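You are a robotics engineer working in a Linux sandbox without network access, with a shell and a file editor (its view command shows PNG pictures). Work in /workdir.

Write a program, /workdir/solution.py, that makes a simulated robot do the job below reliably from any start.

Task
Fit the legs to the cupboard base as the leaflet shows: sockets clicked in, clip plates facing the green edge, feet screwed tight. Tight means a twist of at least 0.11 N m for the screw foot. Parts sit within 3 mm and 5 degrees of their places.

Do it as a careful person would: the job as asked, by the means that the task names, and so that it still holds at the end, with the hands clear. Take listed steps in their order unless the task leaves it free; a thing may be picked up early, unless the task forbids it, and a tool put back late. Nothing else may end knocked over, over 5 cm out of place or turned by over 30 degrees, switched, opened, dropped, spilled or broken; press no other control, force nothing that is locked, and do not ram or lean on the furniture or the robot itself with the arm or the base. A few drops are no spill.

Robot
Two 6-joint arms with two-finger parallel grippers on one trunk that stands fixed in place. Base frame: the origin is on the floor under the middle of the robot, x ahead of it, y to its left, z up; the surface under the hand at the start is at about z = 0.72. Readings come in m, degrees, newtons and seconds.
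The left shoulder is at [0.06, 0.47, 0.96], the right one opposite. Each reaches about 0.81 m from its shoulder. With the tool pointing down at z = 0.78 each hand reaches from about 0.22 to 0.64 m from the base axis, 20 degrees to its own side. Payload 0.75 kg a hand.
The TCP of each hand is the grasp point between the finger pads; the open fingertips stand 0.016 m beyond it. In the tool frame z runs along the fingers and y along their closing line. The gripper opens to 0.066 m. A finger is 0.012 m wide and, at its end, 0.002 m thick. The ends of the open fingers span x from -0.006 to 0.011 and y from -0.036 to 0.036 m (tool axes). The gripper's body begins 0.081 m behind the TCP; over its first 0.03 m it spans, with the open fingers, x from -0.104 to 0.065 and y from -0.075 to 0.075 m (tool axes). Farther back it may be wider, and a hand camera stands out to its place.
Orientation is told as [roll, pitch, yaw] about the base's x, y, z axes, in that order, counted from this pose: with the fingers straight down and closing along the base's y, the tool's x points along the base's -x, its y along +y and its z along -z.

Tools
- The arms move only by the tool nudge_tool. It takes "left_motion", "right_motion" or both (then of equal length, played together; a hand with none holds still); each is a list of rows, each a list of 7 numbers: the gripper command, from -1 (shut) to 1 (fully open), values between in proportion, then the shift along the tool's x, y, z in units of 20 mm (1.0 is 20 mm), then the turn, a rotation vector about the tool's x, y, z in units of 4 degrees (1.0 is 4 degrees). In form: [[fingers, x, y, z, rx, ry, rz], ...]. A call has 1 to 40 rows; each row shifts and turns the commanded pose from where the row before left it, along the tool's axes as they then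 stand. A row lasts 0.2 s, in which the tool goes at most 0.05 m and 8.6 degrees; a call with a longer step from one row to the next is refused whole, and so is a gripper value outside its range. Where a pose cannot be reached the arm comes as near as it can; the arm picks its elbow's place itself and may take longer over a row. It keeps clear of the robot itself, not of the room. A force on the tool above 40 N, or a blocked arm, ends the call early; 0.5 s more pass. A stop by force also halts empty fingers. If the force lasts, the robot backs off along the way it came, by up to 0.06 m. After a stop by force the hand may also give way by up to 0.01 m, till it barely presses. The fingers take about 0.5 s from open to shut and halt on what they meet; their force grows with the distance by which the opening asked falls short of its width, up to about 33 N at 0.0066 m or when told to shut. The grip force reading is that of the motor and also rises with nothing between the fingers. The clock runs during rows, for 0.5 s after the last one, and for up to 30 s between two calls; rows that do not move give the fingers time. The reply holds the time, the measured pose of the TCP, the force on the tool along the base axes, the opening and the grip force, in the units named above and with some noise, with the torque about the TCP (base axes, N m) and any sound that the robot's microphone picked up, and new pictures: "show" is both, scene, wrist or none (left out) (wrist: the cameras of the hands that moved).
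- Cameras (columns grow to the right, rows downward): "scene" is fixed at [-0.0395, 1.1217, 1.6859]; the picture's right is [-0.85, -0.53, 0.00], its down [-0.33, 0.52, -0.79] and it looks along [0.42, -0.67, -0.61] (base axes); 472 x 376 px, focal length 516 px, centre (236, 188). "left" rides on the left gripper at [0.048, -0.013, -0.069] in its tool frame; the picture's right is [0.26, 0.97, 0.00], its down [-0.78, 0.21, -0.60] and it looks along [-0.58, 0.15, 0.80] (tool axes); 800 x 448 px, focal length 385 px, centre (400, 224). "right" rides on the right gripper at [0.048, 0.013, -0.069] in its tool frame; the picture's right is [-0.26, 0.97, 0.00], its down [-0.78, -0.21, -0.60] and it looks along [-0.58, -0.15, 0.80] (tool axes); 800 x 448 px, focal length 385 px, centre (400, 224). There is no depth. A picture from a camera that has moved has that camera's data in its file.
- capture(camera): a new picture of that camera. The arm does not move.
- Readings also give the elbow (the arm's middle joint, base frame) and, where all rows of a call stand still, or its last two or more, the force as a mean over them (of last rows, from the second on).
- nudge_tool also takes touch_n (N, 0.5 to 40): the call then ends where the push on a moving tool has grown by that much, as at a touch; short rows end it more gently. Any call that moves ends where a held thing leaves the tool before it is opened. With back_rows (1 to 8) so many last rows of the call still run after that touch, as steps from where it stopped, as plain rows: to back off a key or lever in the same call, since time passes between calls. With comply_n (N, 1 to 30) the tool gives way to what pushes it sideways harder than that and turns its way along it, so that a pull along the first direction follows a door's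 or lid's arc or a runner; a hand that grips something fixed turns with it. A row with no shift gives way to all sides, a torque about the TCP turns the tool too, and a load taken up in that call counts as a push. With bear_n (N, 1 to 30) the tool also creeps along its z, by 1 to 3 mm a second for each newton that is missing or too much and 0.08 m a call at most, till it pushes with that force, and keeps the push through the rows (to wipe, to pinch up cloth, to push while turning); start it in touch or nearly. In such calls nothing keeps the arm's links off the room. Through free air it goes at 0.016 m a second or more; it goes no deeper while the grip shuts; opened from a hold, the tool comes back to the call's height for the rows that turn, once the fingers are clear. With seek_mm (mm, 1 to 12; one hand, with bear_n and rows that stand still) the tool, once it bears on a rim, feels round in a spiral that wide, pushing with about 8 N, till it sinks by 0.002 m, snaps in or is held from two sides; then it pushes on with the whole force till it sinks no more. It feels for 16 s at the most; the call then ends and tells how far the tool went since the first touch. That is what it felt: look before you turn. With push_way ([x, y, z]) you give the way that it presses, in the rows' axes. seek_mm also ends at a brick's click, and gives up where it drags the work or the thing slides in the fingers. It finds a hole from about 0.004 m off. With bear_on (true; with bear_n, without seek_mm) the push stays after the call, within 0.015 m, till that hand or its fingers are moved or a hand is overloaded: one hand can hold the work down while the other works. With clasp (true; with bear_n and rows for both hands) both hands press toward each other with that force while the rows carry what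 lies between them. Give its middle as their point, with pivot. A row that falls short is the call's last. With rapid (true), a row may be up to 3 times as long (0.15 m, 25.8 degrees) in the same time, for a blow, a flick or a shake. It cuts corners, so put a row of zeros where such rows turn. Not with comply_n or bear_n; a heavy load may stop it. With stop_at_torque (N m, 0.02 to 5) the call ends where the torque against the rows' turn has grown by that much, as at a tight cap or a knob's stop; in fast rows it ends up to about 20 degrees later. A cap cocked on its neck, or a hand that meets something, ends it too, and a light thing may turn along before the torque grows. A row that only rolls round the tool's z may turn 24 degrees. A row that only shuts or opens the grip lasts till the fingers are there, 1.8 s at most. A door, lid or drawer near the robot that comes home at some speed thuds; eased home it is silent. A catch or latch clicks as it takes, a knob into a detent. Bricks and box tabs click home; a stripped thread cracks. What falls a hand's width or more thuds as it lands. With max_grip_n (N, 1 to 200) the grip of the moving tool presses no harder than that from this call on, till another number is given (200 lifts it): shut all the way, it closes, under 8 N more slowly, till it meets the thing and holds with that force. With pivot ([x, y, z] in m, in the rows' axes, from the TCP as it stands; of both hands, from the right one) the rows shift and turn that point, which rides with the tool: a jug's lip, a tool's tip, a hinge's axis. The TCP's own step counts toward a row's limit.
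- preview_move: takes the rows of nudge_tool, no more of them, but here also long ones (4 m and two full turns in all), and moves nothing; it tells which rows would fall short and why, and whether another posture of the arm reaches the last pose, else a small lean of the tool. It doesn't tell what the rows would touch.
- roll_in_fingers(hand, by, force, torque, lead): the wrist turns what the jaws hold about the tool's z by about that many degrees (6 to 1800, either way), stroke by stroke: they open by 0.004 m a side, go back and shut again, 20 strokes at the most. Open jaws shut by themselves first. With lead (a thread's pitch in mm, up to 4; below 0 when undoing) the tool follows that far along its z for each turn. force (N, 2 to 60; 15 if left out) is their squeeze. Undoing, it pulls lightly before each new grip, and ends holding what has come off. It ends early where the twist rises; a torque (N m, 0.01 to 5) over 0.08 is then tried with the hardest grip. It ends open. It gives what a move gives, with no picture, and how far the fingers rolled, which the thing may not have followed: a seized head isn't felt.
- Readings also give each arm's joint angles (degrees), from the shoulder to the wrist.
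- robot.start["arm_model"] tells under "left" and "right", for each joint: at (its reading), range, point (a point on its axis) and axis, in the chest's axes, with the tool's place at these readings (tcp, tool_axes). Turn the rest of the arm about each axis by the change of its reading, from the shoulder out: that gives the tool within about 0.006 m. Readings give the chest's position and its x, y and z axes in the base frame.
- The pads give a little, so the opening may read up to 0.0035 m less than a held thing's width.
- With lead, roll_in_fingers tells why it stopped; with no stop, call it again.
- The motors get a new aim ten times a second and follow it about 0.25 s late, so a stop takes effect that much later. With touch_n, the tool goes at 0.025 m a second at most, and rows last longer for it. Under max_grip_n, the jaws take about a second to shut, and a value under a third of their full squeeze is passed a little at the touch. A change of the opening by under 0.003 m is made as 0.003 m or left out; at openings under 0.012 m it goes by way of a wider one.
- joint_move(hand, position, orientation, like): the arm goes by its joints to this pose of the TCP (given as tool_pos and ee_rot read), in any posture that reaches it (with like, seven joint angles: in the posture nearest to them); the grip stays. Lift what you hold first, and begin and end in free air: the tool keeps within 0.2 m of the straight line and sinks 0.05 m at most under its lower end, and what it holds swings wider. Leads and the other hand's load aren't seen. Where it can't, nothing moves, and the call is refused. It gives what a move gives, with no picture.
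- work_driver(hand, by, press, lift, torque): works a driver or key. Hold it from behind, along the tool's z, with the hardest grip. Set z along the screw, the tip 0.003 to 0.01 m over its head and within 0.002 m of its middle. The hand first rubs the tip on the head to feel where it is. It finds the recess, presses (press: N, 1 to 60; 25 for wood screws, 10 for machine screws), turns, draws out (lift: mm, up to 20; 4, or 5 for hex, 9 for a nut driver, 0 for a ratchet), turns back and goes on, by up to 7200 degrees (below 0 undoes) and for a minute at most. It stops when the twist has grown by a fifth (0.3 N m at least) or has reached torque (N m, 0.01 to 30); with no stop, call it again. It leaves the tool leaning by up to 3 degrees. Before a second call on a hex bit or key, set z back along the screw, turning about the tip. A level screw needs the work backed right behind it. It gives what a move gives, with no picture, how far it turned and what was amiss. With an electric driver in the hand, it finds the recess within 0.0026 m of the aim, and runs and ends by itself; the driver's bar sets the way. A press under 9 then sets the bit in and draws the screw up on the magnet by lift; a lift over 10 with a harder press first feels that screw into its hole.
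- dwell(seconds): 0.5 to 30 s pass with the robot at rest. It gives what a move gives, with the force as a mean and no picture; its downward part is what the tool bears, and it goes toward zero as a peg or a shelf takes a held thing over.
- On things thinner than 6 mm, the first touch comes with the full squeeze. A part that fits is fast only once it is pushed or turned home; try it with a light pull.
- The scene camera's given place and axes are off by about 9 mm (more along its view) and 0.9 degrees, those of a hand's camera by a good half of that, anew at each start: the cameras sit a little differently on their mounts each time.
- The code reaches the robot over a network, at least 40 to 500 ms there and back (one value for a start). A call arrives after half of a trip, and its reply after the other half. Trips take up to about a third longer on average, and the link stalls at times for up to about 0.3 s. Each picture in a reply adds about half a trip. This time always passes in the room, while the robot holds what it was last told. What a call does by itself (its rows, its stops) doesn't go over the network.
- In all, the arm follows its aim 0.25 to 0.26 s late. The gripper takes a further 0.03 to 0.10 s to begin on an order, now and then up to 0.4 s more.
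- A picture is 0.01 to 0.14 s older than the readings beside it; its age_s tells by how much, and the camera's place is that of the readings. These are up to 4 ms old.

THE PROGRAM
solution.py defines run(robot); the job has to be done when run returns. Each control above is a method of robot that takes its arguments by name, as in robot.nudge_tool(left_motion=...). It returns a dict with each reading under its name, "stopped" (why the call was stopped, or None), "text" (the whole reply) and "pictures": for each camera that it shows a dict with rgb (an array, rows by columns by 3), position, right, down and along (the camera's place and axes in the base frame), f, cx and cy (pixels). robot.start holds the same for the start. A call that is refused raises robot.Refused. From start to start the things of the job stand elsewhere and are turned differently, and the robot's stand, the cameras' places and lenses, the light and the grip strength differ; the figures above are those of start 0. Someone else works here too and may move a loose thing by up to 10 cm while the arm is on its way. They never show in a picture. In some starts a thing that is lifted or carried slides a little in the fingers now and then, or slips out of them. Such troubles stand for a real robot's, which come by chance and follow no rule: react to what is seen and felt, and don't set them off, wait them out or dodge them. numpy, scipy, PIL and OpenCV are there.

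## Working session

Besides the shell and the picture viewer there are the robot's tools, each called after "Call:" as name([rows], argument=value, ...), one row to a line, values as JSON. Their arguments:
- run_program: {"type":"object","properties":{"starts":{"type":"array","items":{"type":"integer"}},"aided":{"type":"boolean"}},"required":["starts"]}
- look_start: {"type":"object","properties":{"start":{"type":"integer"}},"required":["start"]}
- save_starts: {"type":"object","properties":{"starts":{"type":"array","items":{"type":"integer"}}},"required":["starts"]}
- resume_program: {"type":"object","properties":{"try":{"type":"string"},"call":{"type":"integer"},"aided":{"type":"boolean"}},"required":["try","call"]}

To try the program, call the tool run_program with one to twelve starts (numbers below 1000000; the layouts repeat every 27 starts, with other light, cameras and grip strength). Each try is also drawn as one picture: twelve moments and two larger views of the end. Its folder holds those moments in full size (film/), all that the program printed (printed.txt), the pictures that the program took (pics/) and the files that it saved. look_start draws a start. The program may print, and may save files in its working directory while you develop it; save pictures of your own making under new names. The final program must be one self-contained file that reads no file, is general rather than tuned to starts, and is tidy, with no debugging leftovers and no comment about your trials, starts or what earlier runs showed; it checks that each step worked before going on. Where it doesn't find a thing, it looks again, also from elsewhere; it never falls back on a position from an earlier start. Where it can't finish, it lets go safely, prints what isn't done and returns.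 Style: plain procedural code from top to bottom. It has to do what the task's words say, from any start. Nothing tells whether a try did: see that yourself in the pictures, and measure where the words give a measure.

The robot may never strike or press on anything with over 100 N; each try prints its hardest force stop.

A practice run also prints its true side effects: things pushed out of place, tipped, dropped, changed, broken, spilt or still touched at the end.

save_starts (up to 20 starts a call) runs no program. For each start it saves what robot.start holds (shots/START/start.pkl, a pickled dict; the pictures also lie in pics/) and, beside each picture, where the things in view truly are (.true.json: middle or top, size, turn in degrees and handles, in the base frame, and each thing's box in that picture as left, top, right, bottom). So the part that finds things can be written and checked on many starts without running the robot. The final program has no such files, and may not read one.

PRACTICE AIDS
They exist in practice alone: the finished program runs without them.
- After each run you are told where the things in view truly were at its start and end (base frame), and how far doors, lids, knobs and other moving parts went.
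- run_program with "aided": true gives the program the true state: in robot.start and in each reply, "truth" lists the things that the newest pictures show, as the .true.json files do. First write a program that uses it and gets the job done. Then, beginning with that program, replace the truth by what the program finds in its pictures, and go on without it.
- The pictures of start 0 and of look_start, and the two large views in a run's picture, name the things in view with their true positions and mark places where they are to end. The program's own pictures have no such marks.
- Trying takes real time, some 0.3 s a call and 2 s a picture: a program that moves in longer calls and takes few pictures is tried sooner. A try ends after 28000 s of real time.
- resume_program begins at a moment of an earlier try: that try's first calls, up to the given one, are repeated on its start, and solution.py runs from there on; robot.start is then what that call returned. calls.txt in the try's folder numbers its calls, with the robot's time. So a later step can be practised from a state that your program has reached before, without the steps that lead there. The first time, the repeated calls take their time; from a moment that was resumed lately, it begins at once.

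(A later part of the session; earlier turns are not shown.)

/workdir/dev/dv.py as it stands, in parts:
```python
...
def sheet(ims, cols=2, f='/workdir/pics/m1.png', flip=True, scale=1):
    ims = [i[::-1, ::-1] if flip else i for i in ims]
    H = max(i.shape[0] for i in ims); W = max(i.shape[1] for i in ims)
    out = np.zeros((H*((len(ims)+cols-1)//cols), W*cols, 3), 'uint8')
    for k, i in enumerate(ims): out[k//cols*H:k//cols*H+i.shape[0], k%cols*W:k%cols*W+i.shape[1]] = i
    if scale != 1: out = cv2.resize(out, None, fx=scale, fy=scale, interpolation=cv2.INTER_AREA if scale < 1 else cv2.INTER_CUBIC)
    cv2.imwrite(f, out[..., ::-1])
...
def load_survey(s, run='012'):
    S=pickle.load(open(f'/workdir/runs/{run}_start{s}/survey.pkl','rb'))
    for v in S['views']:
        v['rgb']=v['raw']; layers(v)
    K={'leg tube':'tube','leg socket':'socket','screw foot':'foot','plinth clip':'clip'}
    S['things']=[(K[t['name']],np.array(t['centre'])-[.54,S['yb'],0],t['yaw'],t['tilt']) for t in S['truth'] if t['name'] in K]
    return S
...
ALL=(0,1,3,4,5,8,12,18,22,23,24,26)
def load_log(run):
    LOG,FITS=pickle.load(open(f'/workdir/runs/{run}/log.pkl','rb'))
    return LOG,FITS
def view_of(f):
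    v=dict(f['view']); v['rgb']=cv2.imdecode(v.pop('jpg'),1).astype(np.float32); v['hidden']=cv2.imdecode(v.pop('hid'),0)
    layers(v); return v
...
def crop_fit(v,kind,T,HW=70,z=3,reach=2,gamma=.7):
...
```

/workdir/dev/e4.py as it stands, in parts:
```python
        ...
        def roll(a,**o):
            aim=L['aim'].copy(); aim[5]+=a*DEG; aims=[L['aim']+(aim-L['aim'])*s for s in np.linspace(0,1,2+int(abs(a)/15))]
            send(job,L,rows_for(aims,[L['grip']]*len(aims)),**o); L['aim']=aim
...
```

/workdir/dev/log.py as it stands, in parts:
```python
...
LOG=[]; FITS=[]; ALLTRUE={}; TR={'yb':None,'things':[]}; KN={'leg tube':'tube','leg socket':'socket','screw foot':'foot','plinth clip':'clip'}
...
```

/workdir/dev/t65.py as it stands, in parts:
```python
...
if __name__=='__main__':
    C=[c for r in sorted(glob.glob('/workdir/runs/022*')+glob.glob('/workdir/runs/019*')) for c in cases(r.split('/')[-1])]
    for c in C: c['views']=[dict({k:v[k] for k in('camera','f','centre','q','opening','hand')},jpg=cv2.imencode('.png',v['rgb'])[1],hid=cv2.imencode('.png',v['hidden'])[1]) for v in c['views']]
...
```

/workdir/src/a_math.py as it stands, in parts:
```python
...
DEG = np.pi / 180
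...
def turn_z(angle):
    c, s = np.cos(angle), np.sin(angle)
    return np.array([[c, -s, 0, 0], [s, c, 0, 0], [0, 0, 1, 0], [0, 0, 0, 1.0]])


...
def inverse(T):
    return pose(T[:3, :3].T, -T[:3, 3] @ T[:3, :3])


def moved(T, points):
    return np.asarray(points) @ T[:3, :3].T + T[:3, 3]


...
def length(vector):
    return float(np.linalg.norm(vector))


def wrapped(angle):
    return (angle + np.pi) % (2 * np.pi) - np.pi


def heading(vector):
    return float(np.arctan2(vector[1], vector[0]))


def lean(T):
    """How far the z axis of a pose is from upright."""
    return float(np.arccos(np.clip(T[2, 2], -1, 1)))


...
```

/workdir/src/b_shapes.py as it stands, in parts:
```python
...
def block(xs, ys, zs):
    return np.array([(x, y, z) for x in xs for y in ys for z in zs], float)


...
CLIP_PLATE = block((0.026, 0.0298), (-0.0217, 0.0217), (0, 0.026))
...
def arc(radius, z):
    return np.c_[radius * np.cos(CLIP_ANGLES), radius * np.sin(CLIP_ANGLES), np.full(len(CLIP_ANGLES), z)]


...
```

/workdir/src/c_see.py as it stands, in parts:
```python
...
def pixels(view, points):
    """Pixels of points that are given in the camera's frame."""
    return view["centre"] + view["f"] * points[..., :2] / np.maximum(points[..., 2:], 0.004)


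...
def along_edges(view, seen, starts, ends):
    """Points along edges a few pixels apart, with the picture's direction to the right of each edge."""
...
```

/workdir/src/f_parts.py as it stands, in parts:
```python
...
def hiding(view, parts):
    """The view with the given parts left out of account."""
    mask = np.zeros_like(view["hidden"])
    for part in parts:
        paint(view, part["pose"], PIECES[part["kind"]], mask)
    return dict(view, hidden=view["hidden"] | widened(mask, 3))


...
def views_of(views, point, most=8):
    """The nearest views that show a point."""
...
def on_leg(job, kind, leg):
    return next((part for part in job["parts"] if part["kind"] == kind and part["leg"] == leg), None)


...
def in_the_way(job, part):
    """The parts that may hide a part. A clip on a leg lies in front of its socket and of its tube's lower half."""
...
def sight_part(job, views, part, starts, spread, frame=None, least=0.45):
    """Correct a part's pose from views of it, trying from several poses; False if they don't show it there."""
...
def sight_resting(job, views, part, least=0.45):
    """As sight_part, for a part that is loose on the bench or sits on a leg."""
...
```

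View /workdir/pics/m1.png

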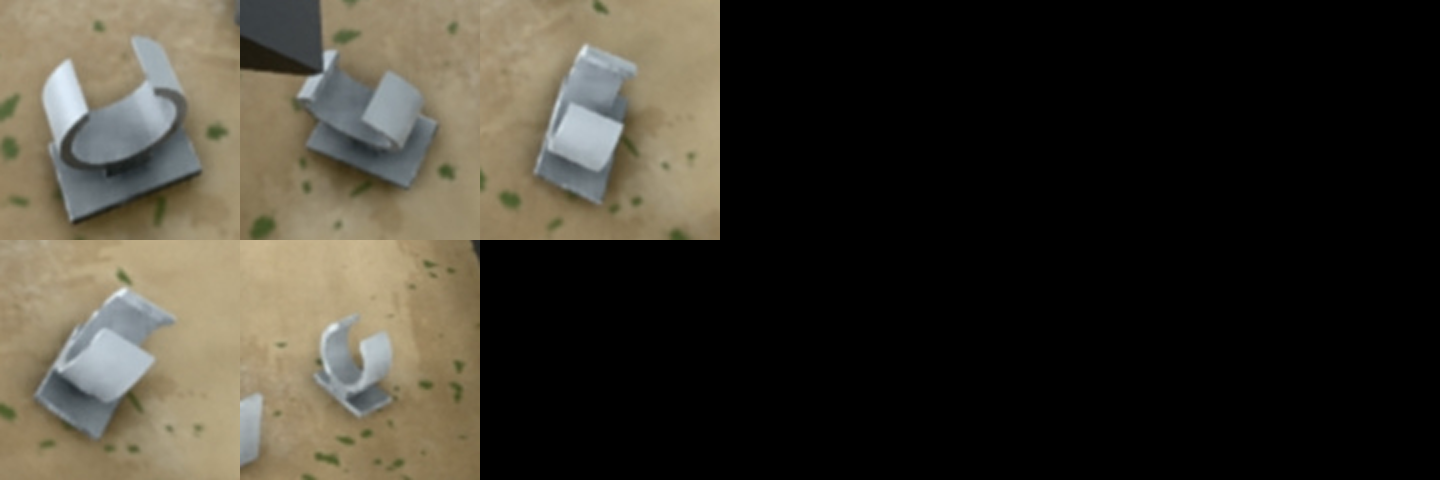

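```bash
cd /workdir/dev; cat > t68.py <<'E'
from dv import *
ims=[]
for s in ALL:
    S=load_survey(s); c=[t for t in S['things'] if t[0]=='clip']
    for t in c[:2]:
        v=views_of(S['views'],t[1],1)[0]; HW=100; c=np.clip(pixels(v,moved(inverse(v['camera']),t[1])).astype(int),(HW,HW),(800-HW,448-HW))
        ims.append(v['rgb'][c[1]-HW:c[1]+HW,c[0]-HW:c[0]+HW])
sheet(ims,6)
E
python t68.py; cat t28.py
```

```text
import dv
from dv import *
def err(S,kind,T):
    c=moved(T,MIDDLES[kind] if kind!='clip' else (0.0065,0,.013)); t=min([t for t in S['things'] if t[0]==kind],key=lambda t:length(t[1]-c))
    return (c-t[1])*1e3,t
_fp=dv.fit_part; W={}
def fp(*a,**k):
    f=_fp(*a,**k); W[id(f['pose'])]=f; return f
dv.fit_part=fp
for s in [int(a) for a in sys.argv[1:]] or ALL:
    S=recal(s); job={'parts':[]}; acc=[]; t0=time.time(); detect(job,S['views'],False,.72); print(len(detect(job,S['views'],True,.58)),end=' ')
    for p in job['parts']:
        T=p['pose']; kind=p['kind']; e,t=err(S,kind,T); w=W.get(id(T),{'worth':-1})['worth']
        acc.append(f"{kind[0]}{w:.2f}/{length(e):.0f}"+(f"/l{lean(T)/DEG:.0f}v{t[3]}" if abs(lean(T)/DEG-t[3])>3 or t[3] else '')+(f"/y{wrapped(heading(T[:3,0])-(t[2]-90)*DEG)/DEG:.0f}" if kind=='clip' else ''))
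    print(s,len(acc),'%.1fs'%(time.time()-t0),*sorted(acc))
```

View /workdir/pics/m1.png

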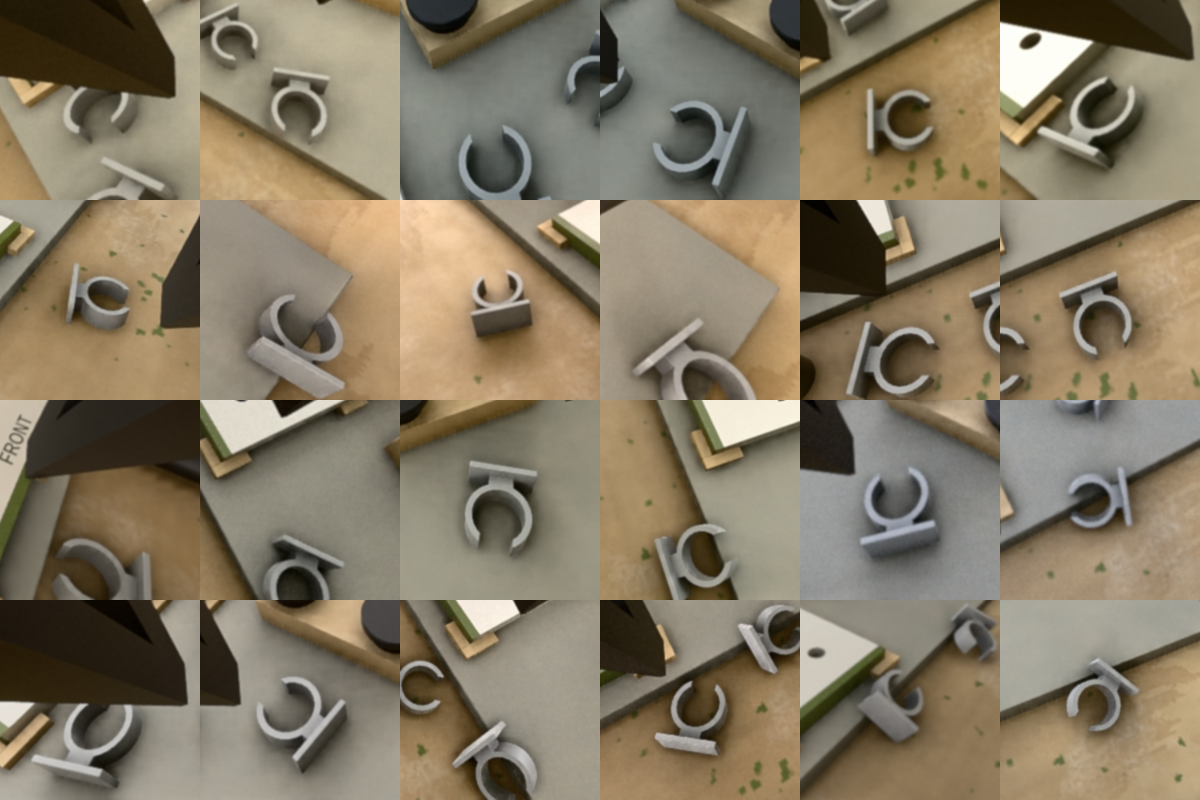

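```bash
cd /workdir; cp -r src /tmp/src_ctx9; cd dev; cat > x4.py <<'E'
from dv import *
import dv
def loop_of(points): return np.stack([points, np.roll(points, -1, axis=0)], axis=1)
def clip_edges():
    half=np.linspace(23,149,10)*DEG
    edges=[]
    for z in (0,0.018):
        outer=np.c_[0.0205*np.cos(half),0.0205*np.sin(half),np.full(10,z)]
        line=np.vstack([(0.026,0.008,z),outer,arc(0.0165,z)[::-1],(outer*(1,-1,1))[::-1],(0.026,-0.008,z)])
        edges.append(loop_of(line)[:-1])
    edges.append(np.stack([np.vstack([arc(r,z)[[0,-1]] for r in (0.0165,0.0205)]) for z in (0,0.018)],axis=1))
    edges.append(CLIP_PLATE[[(a,a|bit) for a in range(8) for bit in (1,2,4) if not a&bit]])
    return np.vstack(edges)
CLIP_EDGES=clip_edges()
def in_clip(points,on_tube):
    x,y,z=points[...,0],np.abs(points[...,1]),points[...,2]
    out=np.hypot(x,y); low=(z>0)&(z<0.018)
    inn=(low&(out>0.0165)&((out<0.0205)&(x>-0.857*out)|(x>0)&(x<0.026)&(y<0.008)))|((x>0.026)&(x<0.0298)&(y<0.0217)&(z>0)&(z<0.026))
    return inn|(out<0.016) if on_tube else inn
def clip_outline2(view,T,on_tube=False):
    seen, eye = inverse(view["camera"]) @ T, (inverse(T) @ view["camera"])[:3, 3]
    sides=wrapped(heading(eye)+np.array([1,-1])*np.arccos(min(1,0.0205/length(eye[:2]))))
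    edges=np.vstack([CLIP_EDGES]+[[moved(turn_z(a),block((0.0205,),(0,),(0,0.018)))] for a in sides if 23*DEG<abs(a)<149*DEG])
    points,outward=along_edges(view,seen,edges[:,0],edges[:,1])
    rays=(eye-points)/np.linalg.norm(eye-points,axis=1,keepdims=True)
    shown=~in_clip(points[:,None]+rays[:,None]*np.arange(0.001,0.055,0.0015)[:,None],on_tube).any(axis=1)
    return points[shown],outward[shown],np.zeros(shown.sum())
E
cat > t69.py <<'E'
from x4 import *
C=pickle.load(open('/workdir/dev/cache/lastlooks.pkl','rb')); ims=[]; old=dv.clip_outline
_fp=dv.fit_part; FP=[]
def fp(*a,**k):
    f=_fp(*a,**k); FP.append(f); return f
dv.fit_part=fp
for c in C:
    job=c['job']; part=on_leg(job,'clip',c['leg']); vs=[view_of({'view':v}) for v in c['views']]; T0=part['pose']; out=[]
    for ol in (old,partial(clip_outline2,on_tube=True)):
        dv.clip_outline=ol; part['pose']=T0; FP.clear(); t0=time.time(); ok=sight_resting(job,vs,part,least=.1); f=[f for f in FP if f['pose'] is part['pose']][0]
        out+=[f"{f['worth']:.2f} {f['in_sight']} dyaw {wrapped(heading(part['pose'][:3,0])-(c['yaw']-90)*DEG)/DEG:5.1f} z {part['pose'][2,3]*1e3:.1f} n{len(FP)} {time.time()-t0:.2f}s |"]
    print(c['run'],c['call'],c['yaw'],*out)
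    if str(c['call']) in sys.argv[1:]:
        for v in vs: ims+=crop_fit(hiding(v,in_the_way(job,part)),'clip',part['pose'],HW=60,z=3)[1:]
sheet(ims,4)
E
python t69.py 788 731 729 718
```

```text
019_start0 749 -89.0 0.58 140 dyaw  -0.2 z 788.4 n9 0.07s | 0.75 301 dyaw   0.1 z 788.2 n9 0.09s |
019_start0 752 -94.0 0.59 143 dyaw   0.3 z 788.0 n9 0.07s | 0.86 297 dyaw   0.2 z 787.5 n1 0.01s |
019_start18 765 -94.0 0.65 137 dyaw   0.7 z 788.4 n9 0.07s | 0.77 301 dyaw   0.3 z 788.4 n9 0.09s |
019_start18 778 -94.0 0.54 145 dyaw  -0.0 z 788.1 n9 0.07s | 0.86 303 dyaw   0.0 z 787.3 n1 0.01s |
019_start2 750 -92.0 0.58 123 dyaw  -1.0 z 787.3 n9 0.07s | 0.87 269 dyaw   0.0 z 788.0 n1 0.01s |
019_start2 762 -97.0 0.56 147 dyaw  -0.0 z 788.0 n9 0.07s | 0.86 299 dyaw   0.6 z 787.5 n1 0.01s |
019_start2 779 -90.0 0.52 144 dyaw  -0.7 z 788.2 n9 0.07s | 0.85 300 dyaw   0.1 z 787.7 n1 0.01s |
019_start3 910 -95.0 0.52 121 dyaw   1.2 z 787.3 n9 0.07s | 0.80 267 dyaw   1.0 z 787.3 n9 0.09s |
019_start3 924 -105.0 0.50 136 dyaw  -0.8 z 788.0 n9 0.07s | 0.86 289 dyaw   0.0 z 788.0 n1 0.01s |
019_start4 1009 -96.0 0.58 102 dyaw  -0.9 z 788.1 n9 0.07s | 0.89 238 dyaw  -0.6 z 788.0 n1 0.01s |
019_start4 1022 -105.0 0.55 145 dyaw  -0.1 z 787.6 n9 0.08s | 0.91 290 dyaw   0.1 z 787.7 n1 0.01s |
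022_start33 788 -129.0 0.40 128 dyaw   1.7 z 787.3 n9 0.07s | 0.81 287 dyaw   0.8 z 787.0 n9 0.09s |
022_start33 995 -80.0 0.53 150 dyaw  -1.4 z 787.4 n9 0.07s | 0.86 282 dyaw  -0.1 z 787.7 n1 0.01s |
022_start36 729 -95.0 0.71 138 dyaw  -0.0 z 787.5 n9 0.07s | 0.88 290 dyaw   0.5 z 788.1 n1 0.01s |
022_start36 733 -95.0 0.68 141 dyaw  -0.1 z 787.6 n9 0.07s | 0.87 295 dyaw   0.5 z 788.0 n1 0.01s |
022_start36 747 -95.0 0.56 135 dyaw   0.4 z 787.5 n9 0.07s | 0.85 280 dyaw   0.5 z 787.6 n1 0.01s |
022_start38 739 -92.0 0.55 131 dyaw  -1.1 z 786.9 n9 0.07s | 0.87 286 dyaw  -0.3 z 787.8 n1 0.01s |
022_start38 742 -93.0 0.53 136 dyaw  -0.7 z 787.7 n9 0.07s | 0.88 281 dyaw  -0.1 z 787.5 n1 0.01s |
022_start38 746 -93.0 0.54 134 dyaw  -0.5 z 787.6 n9 0.07s | 0.87 280 dyaw  -0.1 z 787.7 n1 0.01s |
022_start44 718 -93.0 0.48 134 dyaw  -0.0 z 787.5 n9 0.07s | 0.82 291 dyaw   0.1 z 787.6 n9 0.09s |
022_start44 731 -91.0 0.37 141 dyaw  -1.0 z 788.0 n9 0.07s | 0.77 286 dyaw  -0.2 z 787.2 n9 0.09s |
022_start47 700 -92.0 0.62 130 dyaw   0.2 z 788.1 n9 0.07s | 0.88 275 dyaw  -0.0 z 787.8 n1 0.01s |
022_start47 703 -91.0 0.58 146 dyaw  -0.8 z 787.5 n9 0.07s | 0.88 301 dyaw  -0.5 z 787.6 n1 0.01s |
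022_start52 766 -92.0 0.56 133 dyaw  -0.8 z 787.0 n9 0.07s | 0.83 290 dyaw  -0.5 z 787.4 n9 0.09s |
022_start52 769 -95.0 0.54 140 dyaw  -0.3 z 787.6 n9 0.07s | 0.84 283 dyaw   0.0 z 787.0 n9 0.09s |
022_start52 773 -95.0 0.56 135 dyaw  -0.5 z 788.0 n9 0.07s | 0.85 280 dyaw  -0.0 z 787.2 n5 0.05s |
```

View /workdir/pics/m1.png

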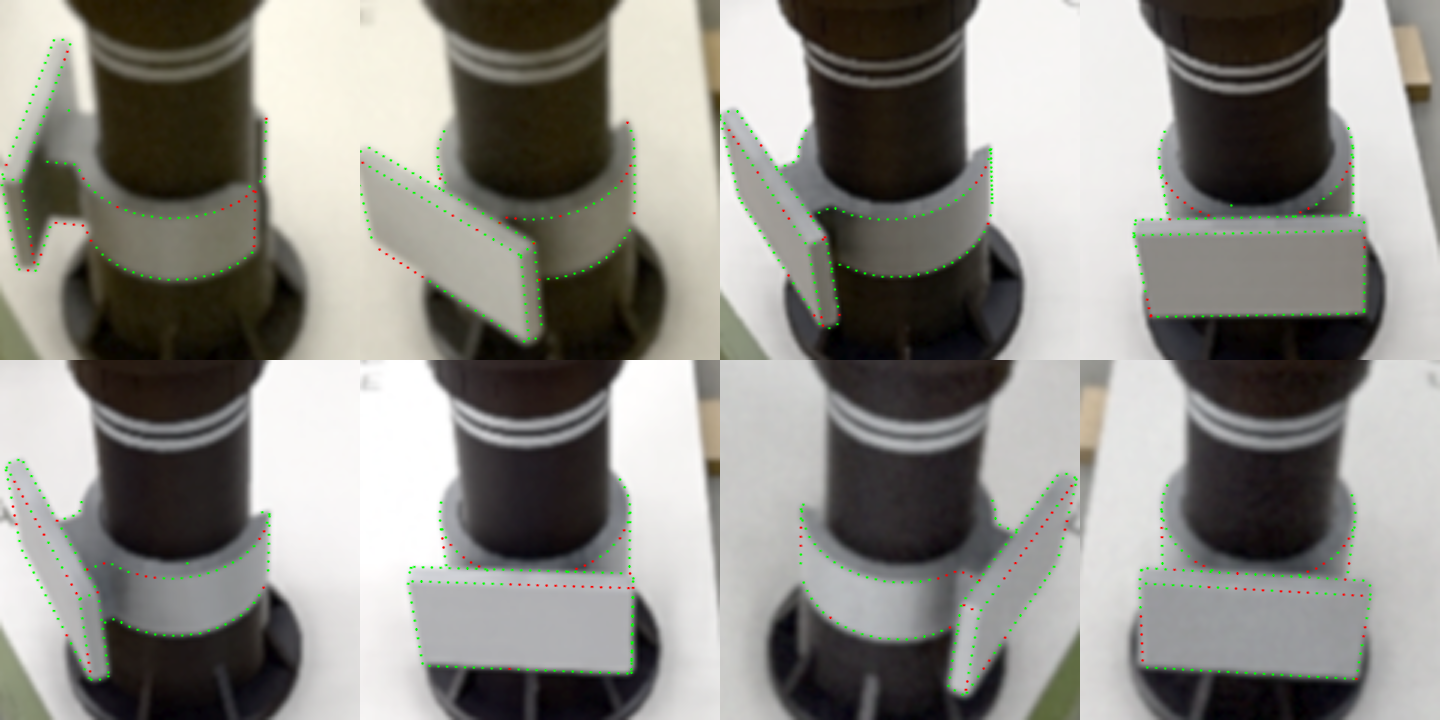

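```bash
cd /workdir/dev; cat > t70.py <<'E'
from x4 import *
old=dv.clip_outline
_fp=dv.fit_part; FP=[]
def fp(*a,**k):
    f=_fp(*a,**k); FP.append(f); return f
dv.fit_part=fp
R=[]
for run in sorted(glob.glob('/workdir/runs/02*')+glob.glob('/workdir/runs/019*')):
    run=run.split('/')[-1]; LOG,FITS=load_log(run)
    for f in FITS:
        if f['kind']!='clip': continue
        ts=[t for t in f['truth'] if t[0]=='clip']
        if not ts: continue
        v=view_of(f); out=[]; row=[]
        for ol in (old,partial(clip_outline2,on_tube=f['leg'] is not None)):
            dv.clip_outline=ol; part=dict(kind='clip',pose=f['before'],leg=f['leg']); FP.clear()
            ok=sight_part({'parts':f['parts']+[part]},[v],part,f['starts'],f['spread'],f['frame'],.01)
            if not ok: out.append('none |'); row+=[0,9,9,9,0]; continue
            r=[r for r in FP if r['pose'] is part['pose']][0]; T=r['pose']; c=moved(T,(.0065,0,.013)); t=min(ts,key=lambda t:length(t[1]-c))
            dy=wrapped(heading(T[:3,0])-(t[2]-90)*DEG)/DEG if t[3]<45 else 0
            out.append(f"{r['worth']:.2f} {r['in_sight']} err {((c-t[1])*1e3).round(1)} dyaw {dy:.1f} dlean {lean(T)/DEG-t[3]:.1f} |"); row+=[r['worth'],length(c-t[1])*1e3,abs(dy),abs(lean(T)/DEG-t[3]),r['in_sight']]
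        R.append(row)
        if min(row[0],row[5])<.6 or max(row[1],row[6])>2.5 or max(row[2],row[7])>2.5 or max(row[3],row[8])>4: print(run[:3],run[9:],f['call'],f['tag'].replace('sight_','')[:22],f['leg'],t[3],*out)
R=np.array(R); ok=R[:,1]<5; print(len(R),np.median(R[ok],axis=0),np.mean(R[ok],axis=0))
E
python t70.py
```

```text
019 0 227 held<hover_over<put_on None 1 0.66 337 err [ 0.8 -0.1  0.1] dyaw 0.2 dlean 5.4 | 0.57 504 err [ 0.7 -0.1 -0. ] dyaw 0.3 dlean -0.7 |
019 0 238 resting<let_go<put_on_ 2 0 0.65 166 err [ 1.9 -2.4  6.9] dyaw -1.3 dlean 2.3 | 0.58 95 err [ 1.9 -1.1 -6.1] dyaw -0.0 dlean 2.1 |
019 0 240 resting<take_hold<put_ 2 0 0.35 183 err [ 2.1 -0.8  4.2] dyaw -0.6 dlean 2.2 | 0.33 229 err [ 2.  -0.7  4.3] dyaw -0.7 dlean 2.3 |
019 0 761 resting<let_go<put_rig 3 0 0.79 97 err [ 0.3  0.3 -2.8] dyaw -0.3 dlean 0.8 | 0.78 138 err [ 0.2 -0.3 -0. ] dyaw 0.2 dlean 0.2 |
019 18 225 resting<take_hold<brin None 0 0.99 274 err [ 1.4 -0.4  2.2] dyaw 0.3 dlean 0.3 | 0.86 410 err [ 1.4 -0.4  2.1] dyaw 0.3 dlean 0.3 |
019 18 243 resting<let_go<put_on_ 2 0 0.80 122 err [0.1 0.9 1.7] dyaw -0.4 dlean 2.1 | 0.65 80 err [0.3 0.9 2.6] dyaw -0.5 dlean 1.8 |
019 2 763 resting<take_hold<put_ 3 0 0.65 71 err [0.8 0.6 4.6] dyaw 0.0 dlean 1.6 | 0.67 72 err [0.8 0.2 5.5] dyaw -0.1 dlean 1.5 |
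019 2 777 resting<let_go<put_rig 3 0 0.07 6 err [ 0.4 -0.3  0.1] dyaw 0.9 dlean 1.1 | 0.10 8 err [ 0.4 -0.3  0.1] dyaw 1.0 dlean 1.1 |
019 3 247 held<hover_over<put_on None 1 0.68 269 err [ 1.3 -0.8  0. ] dyaw -0.8 dlean 0.9 | 0.60 389 err [ 0.8 -0.6 -0.6] dyaw -0.5 dlean -0.3 |
019 4 434 resting<let_go<put_on_ 2 5 0.52 223 err [-1.2  0.5  1.5] dyaw -0.3 dlean -3.5 | 0.47 273 err [-1.2  0.5  0.8] dyaw -0.4 dlean -4.9 |
019 4 435 resting<take_hold<put_ 2 5 0.61 245 err [-1.   0.6 -0.5] dyaw -0.2 dlean -3.5 | 0.59 288 err [-1.1  0.5  0.3] dyaw -0.4 dlean -3.4 |
019 4 1010 resting<take_hold<put_ 2 0 0.80 114 err [-0.3  0.   0.7] dyaw -0.4 dlean 0.9 | 0.80 127 err [-0.2  0.8  4.1] dyaw -0.4 dlean 1.3 |
019 4 1018 resting<let_go<put_rig 2 0 0.85 123 err [-0.  -0.4  0.6] dyaw 0.3 dlean 0.7 | 0.92 108 err [-0.1  0.1  2.6] dyaw 0.2 dlean 0.6 |
019 5 309 resting<let_go<put_on_ 2 1 0.74 62 err [ 1.8 -0.6  0.8] dyaw -0.7 dlean 0.1 | 0.58 125 err [ 1.4 -0.5  1.1] dyaw -0.2 dlean -0.1 |
020 1 780 resting<take_hold<put_ 2 0 0.03 3 err [-0.6  0.2 -0.3] dyaw -0.1 dlean 0.8 | 0.05 3 err [-0.5  0.3 -0.3] dyaw 0.0 dlean 0.8 |
020 10 324 held<hover_over<put_on None 1 0.62 271 err [ 0.9 -0.1 -0. ] dyaw 0.0 dlean 0.7 | 0.59 401 err [ 1.1 -0.1  0.1] dyaw -0.2 dlean 0.5 |
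021 7 108 resting<take_hold<brin None 170 0.62 253 err [-0.8 -2.9  1.2] dyaw 0.0 dlean 0.2 | 0.56 295 err [-0.3 -2.   1.3] dyaw 0.0 dlean -2.0 |
021 7 114 held<hover_over<set_do None 60 0.87 372 err [-1.4  0.4  0.4] dyaw 0.0 dlean 4.5 | 0.83 405 err [-1.4  0.4  0.4] dyaw 0.0 dlean 4.5 |
021 7 140 resting<take_hold<brin None 170 0.90 230 err [ 0.8 -0.8  1.3] dyaw 0.0 dlean -6.9 | 0.82 282 err [ 0.8 -1.2  1.3] dyaw 0.0 dlean -6.6 |
022 33 228 held<hover_over<put_on None 9 0.68 222 err [-0.3  0.2  0.8] dyaw 1.6 dlean -2.2 | 0.55 404 err [0.1 0.1 0.1] dyaw 2.0 dlean -0.4 |
022 33 251 resting<let_go<set_dow None 0 0.39 239 err [0.6 0.2 3.9] dyaw -0.3 dlean 19.9 | 0.43 310 err [0.9 0.  3. ] dyaw 0.2 dlean 17.2 |
022 33 997 resting<take_hold<put_ 3 0 0.69 65 err [-0.3  0.3 -4.9] dyaw 0.2 dlean 0.8 | 0.59 69 err [-0.5  2.1 -3.5] dyaw 0.4 dlean 2.5 |
022 33 1005 resting<let_go<put_rig 3 0 0.40 57 err [-1.4 -0.7  0. ] dyaw 2.8 dlean 2.8 | 0.55 54 err [ 0.5 -0.   0. ] dyaw 0.1 dlean 0.5 |
022 36 231 held<put_on_leg<bring None 1 0.81 276 err [-0.8 -0.  -0.5] dyaw -0.1 dlean 4.9 | 0.76 343 err [-0.8 -0.  -0.5] dyaw -0.2 dlean 4.5 |
022 36 238 held<put_on_leg<bring None 7 0.74 278 err [-1.1 -0.3 -0.7] dyaw -0.2 dlean -6.6 | 0.71 407 err [-1.5 -0.5 -1.4] dyaw -0.5 dlean 0.2 |
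022 36 731 resting<take_hold<put_ 2 0 0.20 14 err [ 0.2 -1.6 -0.4] dyaw 1.6 dlean 2.1 | 0.23 14 err [-0.  -1.4 -0.6] dyaw 2.3 dlean 2.4 |
022 38 744 resting<take_hold<put_ 3 0 0.39 118 err [-2.8 -1.3 -0.1] dyaw 4.2 dlean 2.1 | 0.36 132 err [-2.9 -0.5 -0.5] dyaw 3.6 dlean 2.7 |
022 47 271 resting<let_go<put_on_ 3 0 0.52 53 err [-0.6  0.6 -0.4] dyaw -1.2 dlean 1.6 | 0.72 75 err [-0.1  0.5  0.7] dyaw 0.0 dlean 0.9 |
022 52 771 resting<take_hold<put_ 3 0 none | none |
205 [  0.854   1.046   0.213   0.511 251.      0.793   1.069   0.218   0.457 368.   ] [  0.825   1.158   0.308   0.897 232.813   0.769   1.158   0.282   0.766 324.251]
```

```bash
cd /workdir; grep -n "^#23[6-9] \|^#24[0-9] \|^#25[0-3] " runs/022_start33/say.txt | cut -c1-200; grep -h "DROP\|left the tool\|leaves\|thud" runs/022_*/say.txt | cut -c1-200 | head; cat dev/t61.py; cat dev/t60.py; cat dev/juggle.py
```

```text
312:#236 restate t470 moved [-0.2 -0.   0.  -0.  -0.  -0.2] 
313:#237 travel<park<travel r t474 n19 [-279.7 -484.2  986.4] q [  0 -28 130   0  79   0] F [5 1 2] w63.6  ['stops so far: 1, the hardest at 40 N']
314:#238 travel<take_hold<bring l t481 n32 [-207.3  -91.3  788. ] q [-63  51  62  -1  47   7] F [ 1 -2  3] w55.2  ['stops so far: 1, the hardest at 40 N']
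316:#239 take_hold<bring l t483 n4 [-201.6 -101.8  766. ] q [-63  56  56  -1  48   6] F [-5 12  1] w55.2  ['stops so far: 1, the hardest at 40 N']
317:#240 take_hold<bring l t484 n6 [-198.  -117.2  733.8] q [-64  64  48   0  48   5] F [-6 13  4] w55.2  ['stops so far: 1, the hardest at 40 N']
318:#241 settle<take_hold<bring l t485 n1 [-199.3 -113.9  731.2] q [-64  63  49  -1  48   5] F [  5 -14  -3] w55.2  ['stops so far: 1, the hardest at 40 N']
319:#242 settle<take_hold<bring l t486 n1 [-199.  -113.6  731.4] q [-64  63  49   0  48   5] F [  3 -13  -5] w55.0  ['stops so far: 1, the hardest at 40 N']
320:#243 set_fingers<take_hold<bring l t488 n1 [-197.9 -112.7  731.6] q [-64  63  50   0  48   5] F [  5 -12   0] w42.7  ['stops so far: 1, the hardest at 40 N']
321:#244 carry_to<lift<bring l t489 n3 [-198.  -107.6  736.3] q [-63  62  51   0  48   5] F [  4 -10  -4] w42.7 low [-185.4 -133.5  724.5]  ['stops so far: 1, the hardest at 40 N']
322:#245 carry_to<lift<bring l t490 n3 [-197.7 -111.8  752.4] q [-64  61  50   0  50   5] F [-1  2 -4] w42.7 low [-185.  -137.8  740.9]  ['stops so far: 1, the hardest at 40 N']
323:#246 travel<hover_over<set_down l t495 n21 [-108.3   25.8  807.8] q [-49  56  46   0  78   4] F [ 1 -2  2] w42.7 low [-93.    8.2 787.2]  ['stops so far: 1, the hardest at 40 N']
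325:#247 carry_to<set_down<set_aside l t497 n4 [-109.1   20.4  787.4] q [-50  60  43   0  78   5] F [-9 11  0] w42.7 low [-93.3   2.3 765.6]  ['stops so far: 1, the hardest at 40 N']
326:#248 carry_to<set_down<set_aside l t498 n2 [-105.6   20.2  783.4] q [-49  60  43   0  78   5] F [-8  9  3] w42.7 low [-89.6   2.  761.8]  ['stops so far: 1, the hardest at 40 N']
327:#249 ease<draw_back<let_go l t499 n1 [-104.8   20.7  783.5] q [-49  60  43   0  78   5] F [-2  2 -1] w42.7 low [-88.8   2.5 761.9]  ['stops so far: 1, the hardest at 40 N']
328:#250 set_fingers<draw_back<let_go l t500 n1 [-104.8   21.   783.6] q [-49  60  42   0  78   5] F [ 3 -4 -1] w55.7  ['stops so far: 1, the hardest at 40 N']
329:#251 draw_back<let_go<set_down l t503 n10 [-103.6   19.2  846.2] q [-49  58  36   0  87   5] F [ 0  2 -3] w55.7  ['stops so far: 1, the hardest at 40 N']
331:#252 travel<look<look_again l t506 n10 [-132.5  107.9  906.1] q [-43  26  83  -6  64  43] F [ 6 -5 -1] w65.8  ['stops so far: 1, the hardest at 40 N']
332:#253 travel<look<look_again l t509 n13 [-201.1   14.4  909.9] q [-60  32  72   7  69 -39] F [-4  8 -2] w65.8  ['stops so far: 1, the hardest at 40 N']
from dv import *
job=pickle.load(open('/workdir/runs/020_start3/state312.pkl','rb'))
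job['parts']=[p for p in job['parts'] if p['leg'] is not None or p['kind']!='clip']
maps=terrain(job); G=grasps('clip',True); n=len(grasps('clip',False))
def desc(i):
    z=G[i]['tool'][:3,2]; return int(round(np.arctan2(z[0],-z[2])/DEG))
ring_keys=[(h,i) for h,i in all_keys('clip',True) if i>=n and abs(G[i]['tool'][1,1])>.99 and G[i]['width']==.041]
for slant,drop in ((-170,0),(-60,.014),(-65,.02),(-60,.03)):
    best={}
    for T in relay_poses(job,'clip',slant,drop):
        o=options(job,maps,'clip',T,ring_keys)
        for (h,i),(c,t) in o.items(): best.setdefault((desc(i),int(np.sign(G[i]['tool'][1,1]))),[]).append(c)
    print(slant,drop,{k:(round(min(v)),len(v)) for k,v in sorted(best.items())})
from dv import *
import sys,copy,collections
# Monte Carlo: can a fallen part be brought to its leg?
kind=sys.argv[1]; N=int(sys.argv[2]); seed=int(sys.argv[3]) if len(sys.argv)>3 else 0
rng=np.random.default_rng(seed)
ST={'foot':['020_start3/state386','020_start10/state1677','020_start1/state530','020_start1/state760'],'clip':['020_start3/state312','020_start10/state315','020_start1/state301'],
    'tube':['020_start3/state187','020_start10/state208','020_start1/state248'],'socket':['020_start3/state71','020_start10/state96','020_start1/state128']}
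RESTS={'foot':[71,71,180,0],'clip':[0,0,-170,40],'tube':[90,90,0,180],'socket':[25,108,180,0]}
for it in range(N):
    st=ST[kind][rng.integers(len(ST[kind]))]; job=pickle.load(open(f'/workdir/runs/{st}.pkl','rb'))
    job['parts']=[p for p in job['parts'] if p['leg'] is not None or p['kind']!=kind]
    leg=[l for k,l in STEPS if k==kind and not on_leg(job,k,l)][0]
    H=terrain(job)[3]; slant=RESTS[kind][it%4]
    while True:
        x,y=rng.uniform(-.3,.15),rng.uniform(-.38,.15) if kind in('foot','clip') else rng.uniform(-.15,.38)
        T=turn_z(rng.uniform(0,7))@turn_y(slant*DEG)@turn_z(rng.uniform(0,7) if slant==40 else 0)@shift(*np.negative(MIDDLES[kind]))
        T=shift(x,y,ground_under(np.array([x,y,0]))-lowest(kind,T))@T
        pts=moved(T,np.vstack(PIECES[kind]))
        if (pts[:,2]>heights_at(H,pts)-.001).all() and (ground_under(pts)>=ground_under(np.array([x,y,0]))-.001).mean()>.8: break
    part=new_part(kind,T); job['parts'].append(part); story=[]; t0=time.time()
    for hop in range(5):
        p=plan_move(job,kind,way_in(job,kind,leg)[1])
        if p is None: story.append('NONE'); break
        tool=part['pose']@p['grasp']['tool']
        story.append(f"{p['key'][0][0]}{'m' if p['key'][1]>=len(grasps(kind,False)) else ''}{p['grasp']['width']*1e3:.0f} c{p['cost']:.0f} t{np.arccos(-tool[2,2])/DEG:.0f}"+('' if p['relay'] is None else f" ->{(moved(p['relay'],MIDDLES[kind])[:2]*1e3).round().astype(int)}/{lean(p['relay'])/DEG:.0f}"))
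        if p['relay'] is None: story.append('OK'); break
        T=p['relay']
        if p['drop']:
            T=T@turn_y((60 if kind=='clip' else -29)*DEG); c=moved(T,MIDDLES[kind]); T=shift(z=ground_under(c)-lowest(kind,T))@T
        part['pose']=T; part['waiting']=True
    print(st[4:],'leg',leg,'slant',slant,f'({x*1e3:.0f},{y*1e3:.0f})',' | '.join(story),f'{time.time()-t0:.0f}s',flush=True)
def juggle(counts,seed=0):
    def main(robot):
        job={"robot": robot, "reply": robot.start, "parts": [], **{hand: new_arm(robot.start, hand) for hand in HANDS}}
        get_bearings(job); fit_one(job,'socket',2); fit_one(job,'tube',2); fit_one(job,'socket',3)
        rng=np.random.default_rng(int(abs(job['left']['mount'][0,3])*1e9)%10**6+seed); done=[]
        def toss(job,arm,leg):
            part=arm['part']; done.append(1)
            for _ in range(60):
                at=np.array([rng.uniform(-.22,.03),rng.uniform(-.03,.3)*SIDE[arm['hand']],rng.uniform(.83,.9)])
                tool=shift(*at)@aimed(heading(at-arm['model'][6:9])+rng.uniform(-1.2,1.2),rng.uniform(-.6,1.1))
                q=joints_for(arm['model'],tool)
                if strain(q)<6 and crowding(terrain(job,part),moved(shift(z=-.02)@tool,hand_points(.066)))<1 and all(length(middle(p)[:2]-at[:2])>.07 for p in job['parts'] if p is not part): break
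            travel(job,arm,q); say('DROP',part['kind'],at*1e3,'lean %.0f'%(lean(part['pose'])/DEG)); set_fingers(job,arm,.066); arm['part']=None
            forget(job,part); search(job,middle(part)); return True
        globals()['put_on_leg']=toss
        for kind,n in counts:
            leg={'socket':0,'tube':3}.get(kind,2); done.clear(); say('STEP',kind,'juggle'); say('  state',len(LOG)); hops=0; first=True
            while len(done)<=n and hops<8:
                k=len(done); DEV['none']=0
                if first:
                    p=plan_move(job,kind,way_in(job,kind,leg)[1])
                    if p is None: break
                    for o in job['parts']:
                        if o['kind']==kind and o['leg'] is None and o is not p['part']: o['failed']=[None]*40
                    first=False
                if not bring(job,kind,leg): hops+=3
                hops=0 if len(done)>k else hops+1
        for h in HANDS: park(job,job[h])
    DEV['main']=main
```

```bash
cd /workdir/dev; cat > t71.py <<'E'
from dv import *
# a test set of searches with loose clips in view
out=[]; seen=set()
for f in sorted(glob.glob('/workdir/runs/02*/detect*.pkl'),key=lambda f:(f.split('detect')[0],int(f.split('detect')[1][:-4]))):
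    D=pickle.load(open(f,'rb')); n=int(f.split('detect')[1][:-4]); nv=len(D['views'])
    ts=[t for t in D['truth'] if t[0]=='clip' and t[4]>=n-nv and t[1][2]<.795]
    print(f[14:-4],nv,[((t[1]*1e3).round().astype(int).tolist(),t[3]) for t in ts]) if ts and (f[:25],str([(t[1]*100).round() for t in ts]),nv>20) not in seen else 0
    seen.add((f[:25],str([(t[1]*100).round() for t in ts]),nv>20))
E
python t71.py
```

```text
020_start1/detect50 6 [([-83, -184, 751], 0), ([-70, -273, 751], 0)]
020_start1/detect317 6 [([-92, -163, 751], 0)]
020_start10/detect83 6 [([-200, -53, 733], 0), ([-151, -275, 751], 0)]
020_start10/detect283 6 [([-200, -53, 733], 0), ([-142, -271, 751], 0)]
020_start3/detect126 6 [([-222, -168, 733], 0), ([-111, -179, 751], 0)]
020_start3/detect239 36 [([-222, -168, 733], 0), ([-111, -179, 751], 0)]
020_start3/detect329 6 [([-111, -179, 751], 0), ([-299, -62, 729], 170)]
020_start3/detect386 14 [([-299, -62, 729], 170)]
020_start3/detect439 36 [([-299, -62, 729], 170)]
020_start4/detect162 6 [([-229, -110, 733], 0), ([-159, -288, 751], 0)]
020_start4/detect313 36 [([-229, -110, 733], 0), ([-159, -288, 751], 0)]
020_start4/detect424 6 [([-229, -110, 733], 0), ([-116, -203, 751], 0)]
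020_start4/detect440 6 [([-229, -110, 733], 0), ([-116, -193, 751], 0)]
021_start13/detect113 3 [([-203, -275, 733], 0), ([-62, -248, 751], 0)]
021_start13/detect130 6 [([-203, -275, 733], 0), ([-281, -83, 733], 0)]
021_start13/detect154 3 [([-203, -275, 733], 0), ([-79, -172, 751], 0)]
021_start13/detect166 3 [([-203, -275, 733], 0), ([-129, -207, 751], 0)]
021_start13/detect179 3 [([-203, -275, 733], 0), ([-286, -236, 744], 90)]
021_start13/detect203 23 [([-203, -275, 733], 0), ([-286, -236, 744], 90)]
021_start13/detect241 3 [([-286, -236, 744], 90), ([43, -103, 769], 0)]
021_start13/detect274 6 [([-286, -236, 744], 90), ([-201, -189, 741], 90)]
021_start13/detect293 21 [([-286, -236, 744], 90), ([-201, -189, 741], 90)]
021_start13/detect417 6 [([-286, -236, 744], 90), ([-193, -186, 741], 90)]
021_start13/detect436 21 [([-286, -236, 744], 90), ([-193, -186, 741], 90)]
021_start13/detect485 3 [([-286, -236, 744], 90), ([-194, -164, 741], 90)]
021_start13/detect515 29 [([-286, -236, 744], 90), ([-194, -164, 741], 90)]
021_start13/detect558 3 [([-286, -236, 744], 90), ([-199, -115, 744], 90)]
021_start13/detect585 26 [([-286, -236, 744], 90), ([-199, -115, 744], 90)]
021_start13/detect807 3 [([-284, -232, 744], 90), ([-199, -115, 744], 90)]
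021_start13/detect834 3 [([-274, -236, 744], 90), ([-199, -115, 744], 90)]
021_start13/detect887 22 [([-274, -236, 744], 90), ([-199, -115, 744], 90)]
021_start7/detect105 6 [([-156, -217, 751], 0), ([-285, -88, 729], 170)]
021_start7/detect126 6 [([-156, -217, 751], 0), ([-252, 27, 729], 170)]
021_start7/detect250 3 [([-160, -219, 751], 0), ([-211, -3, 729], 170)]
021_start7/detect455 6 [([-161, -219, 751], 0), ([-220, -10, 729], 170)]
022_start33/detect260 6 [([-91, 5, 769], 0)]
```

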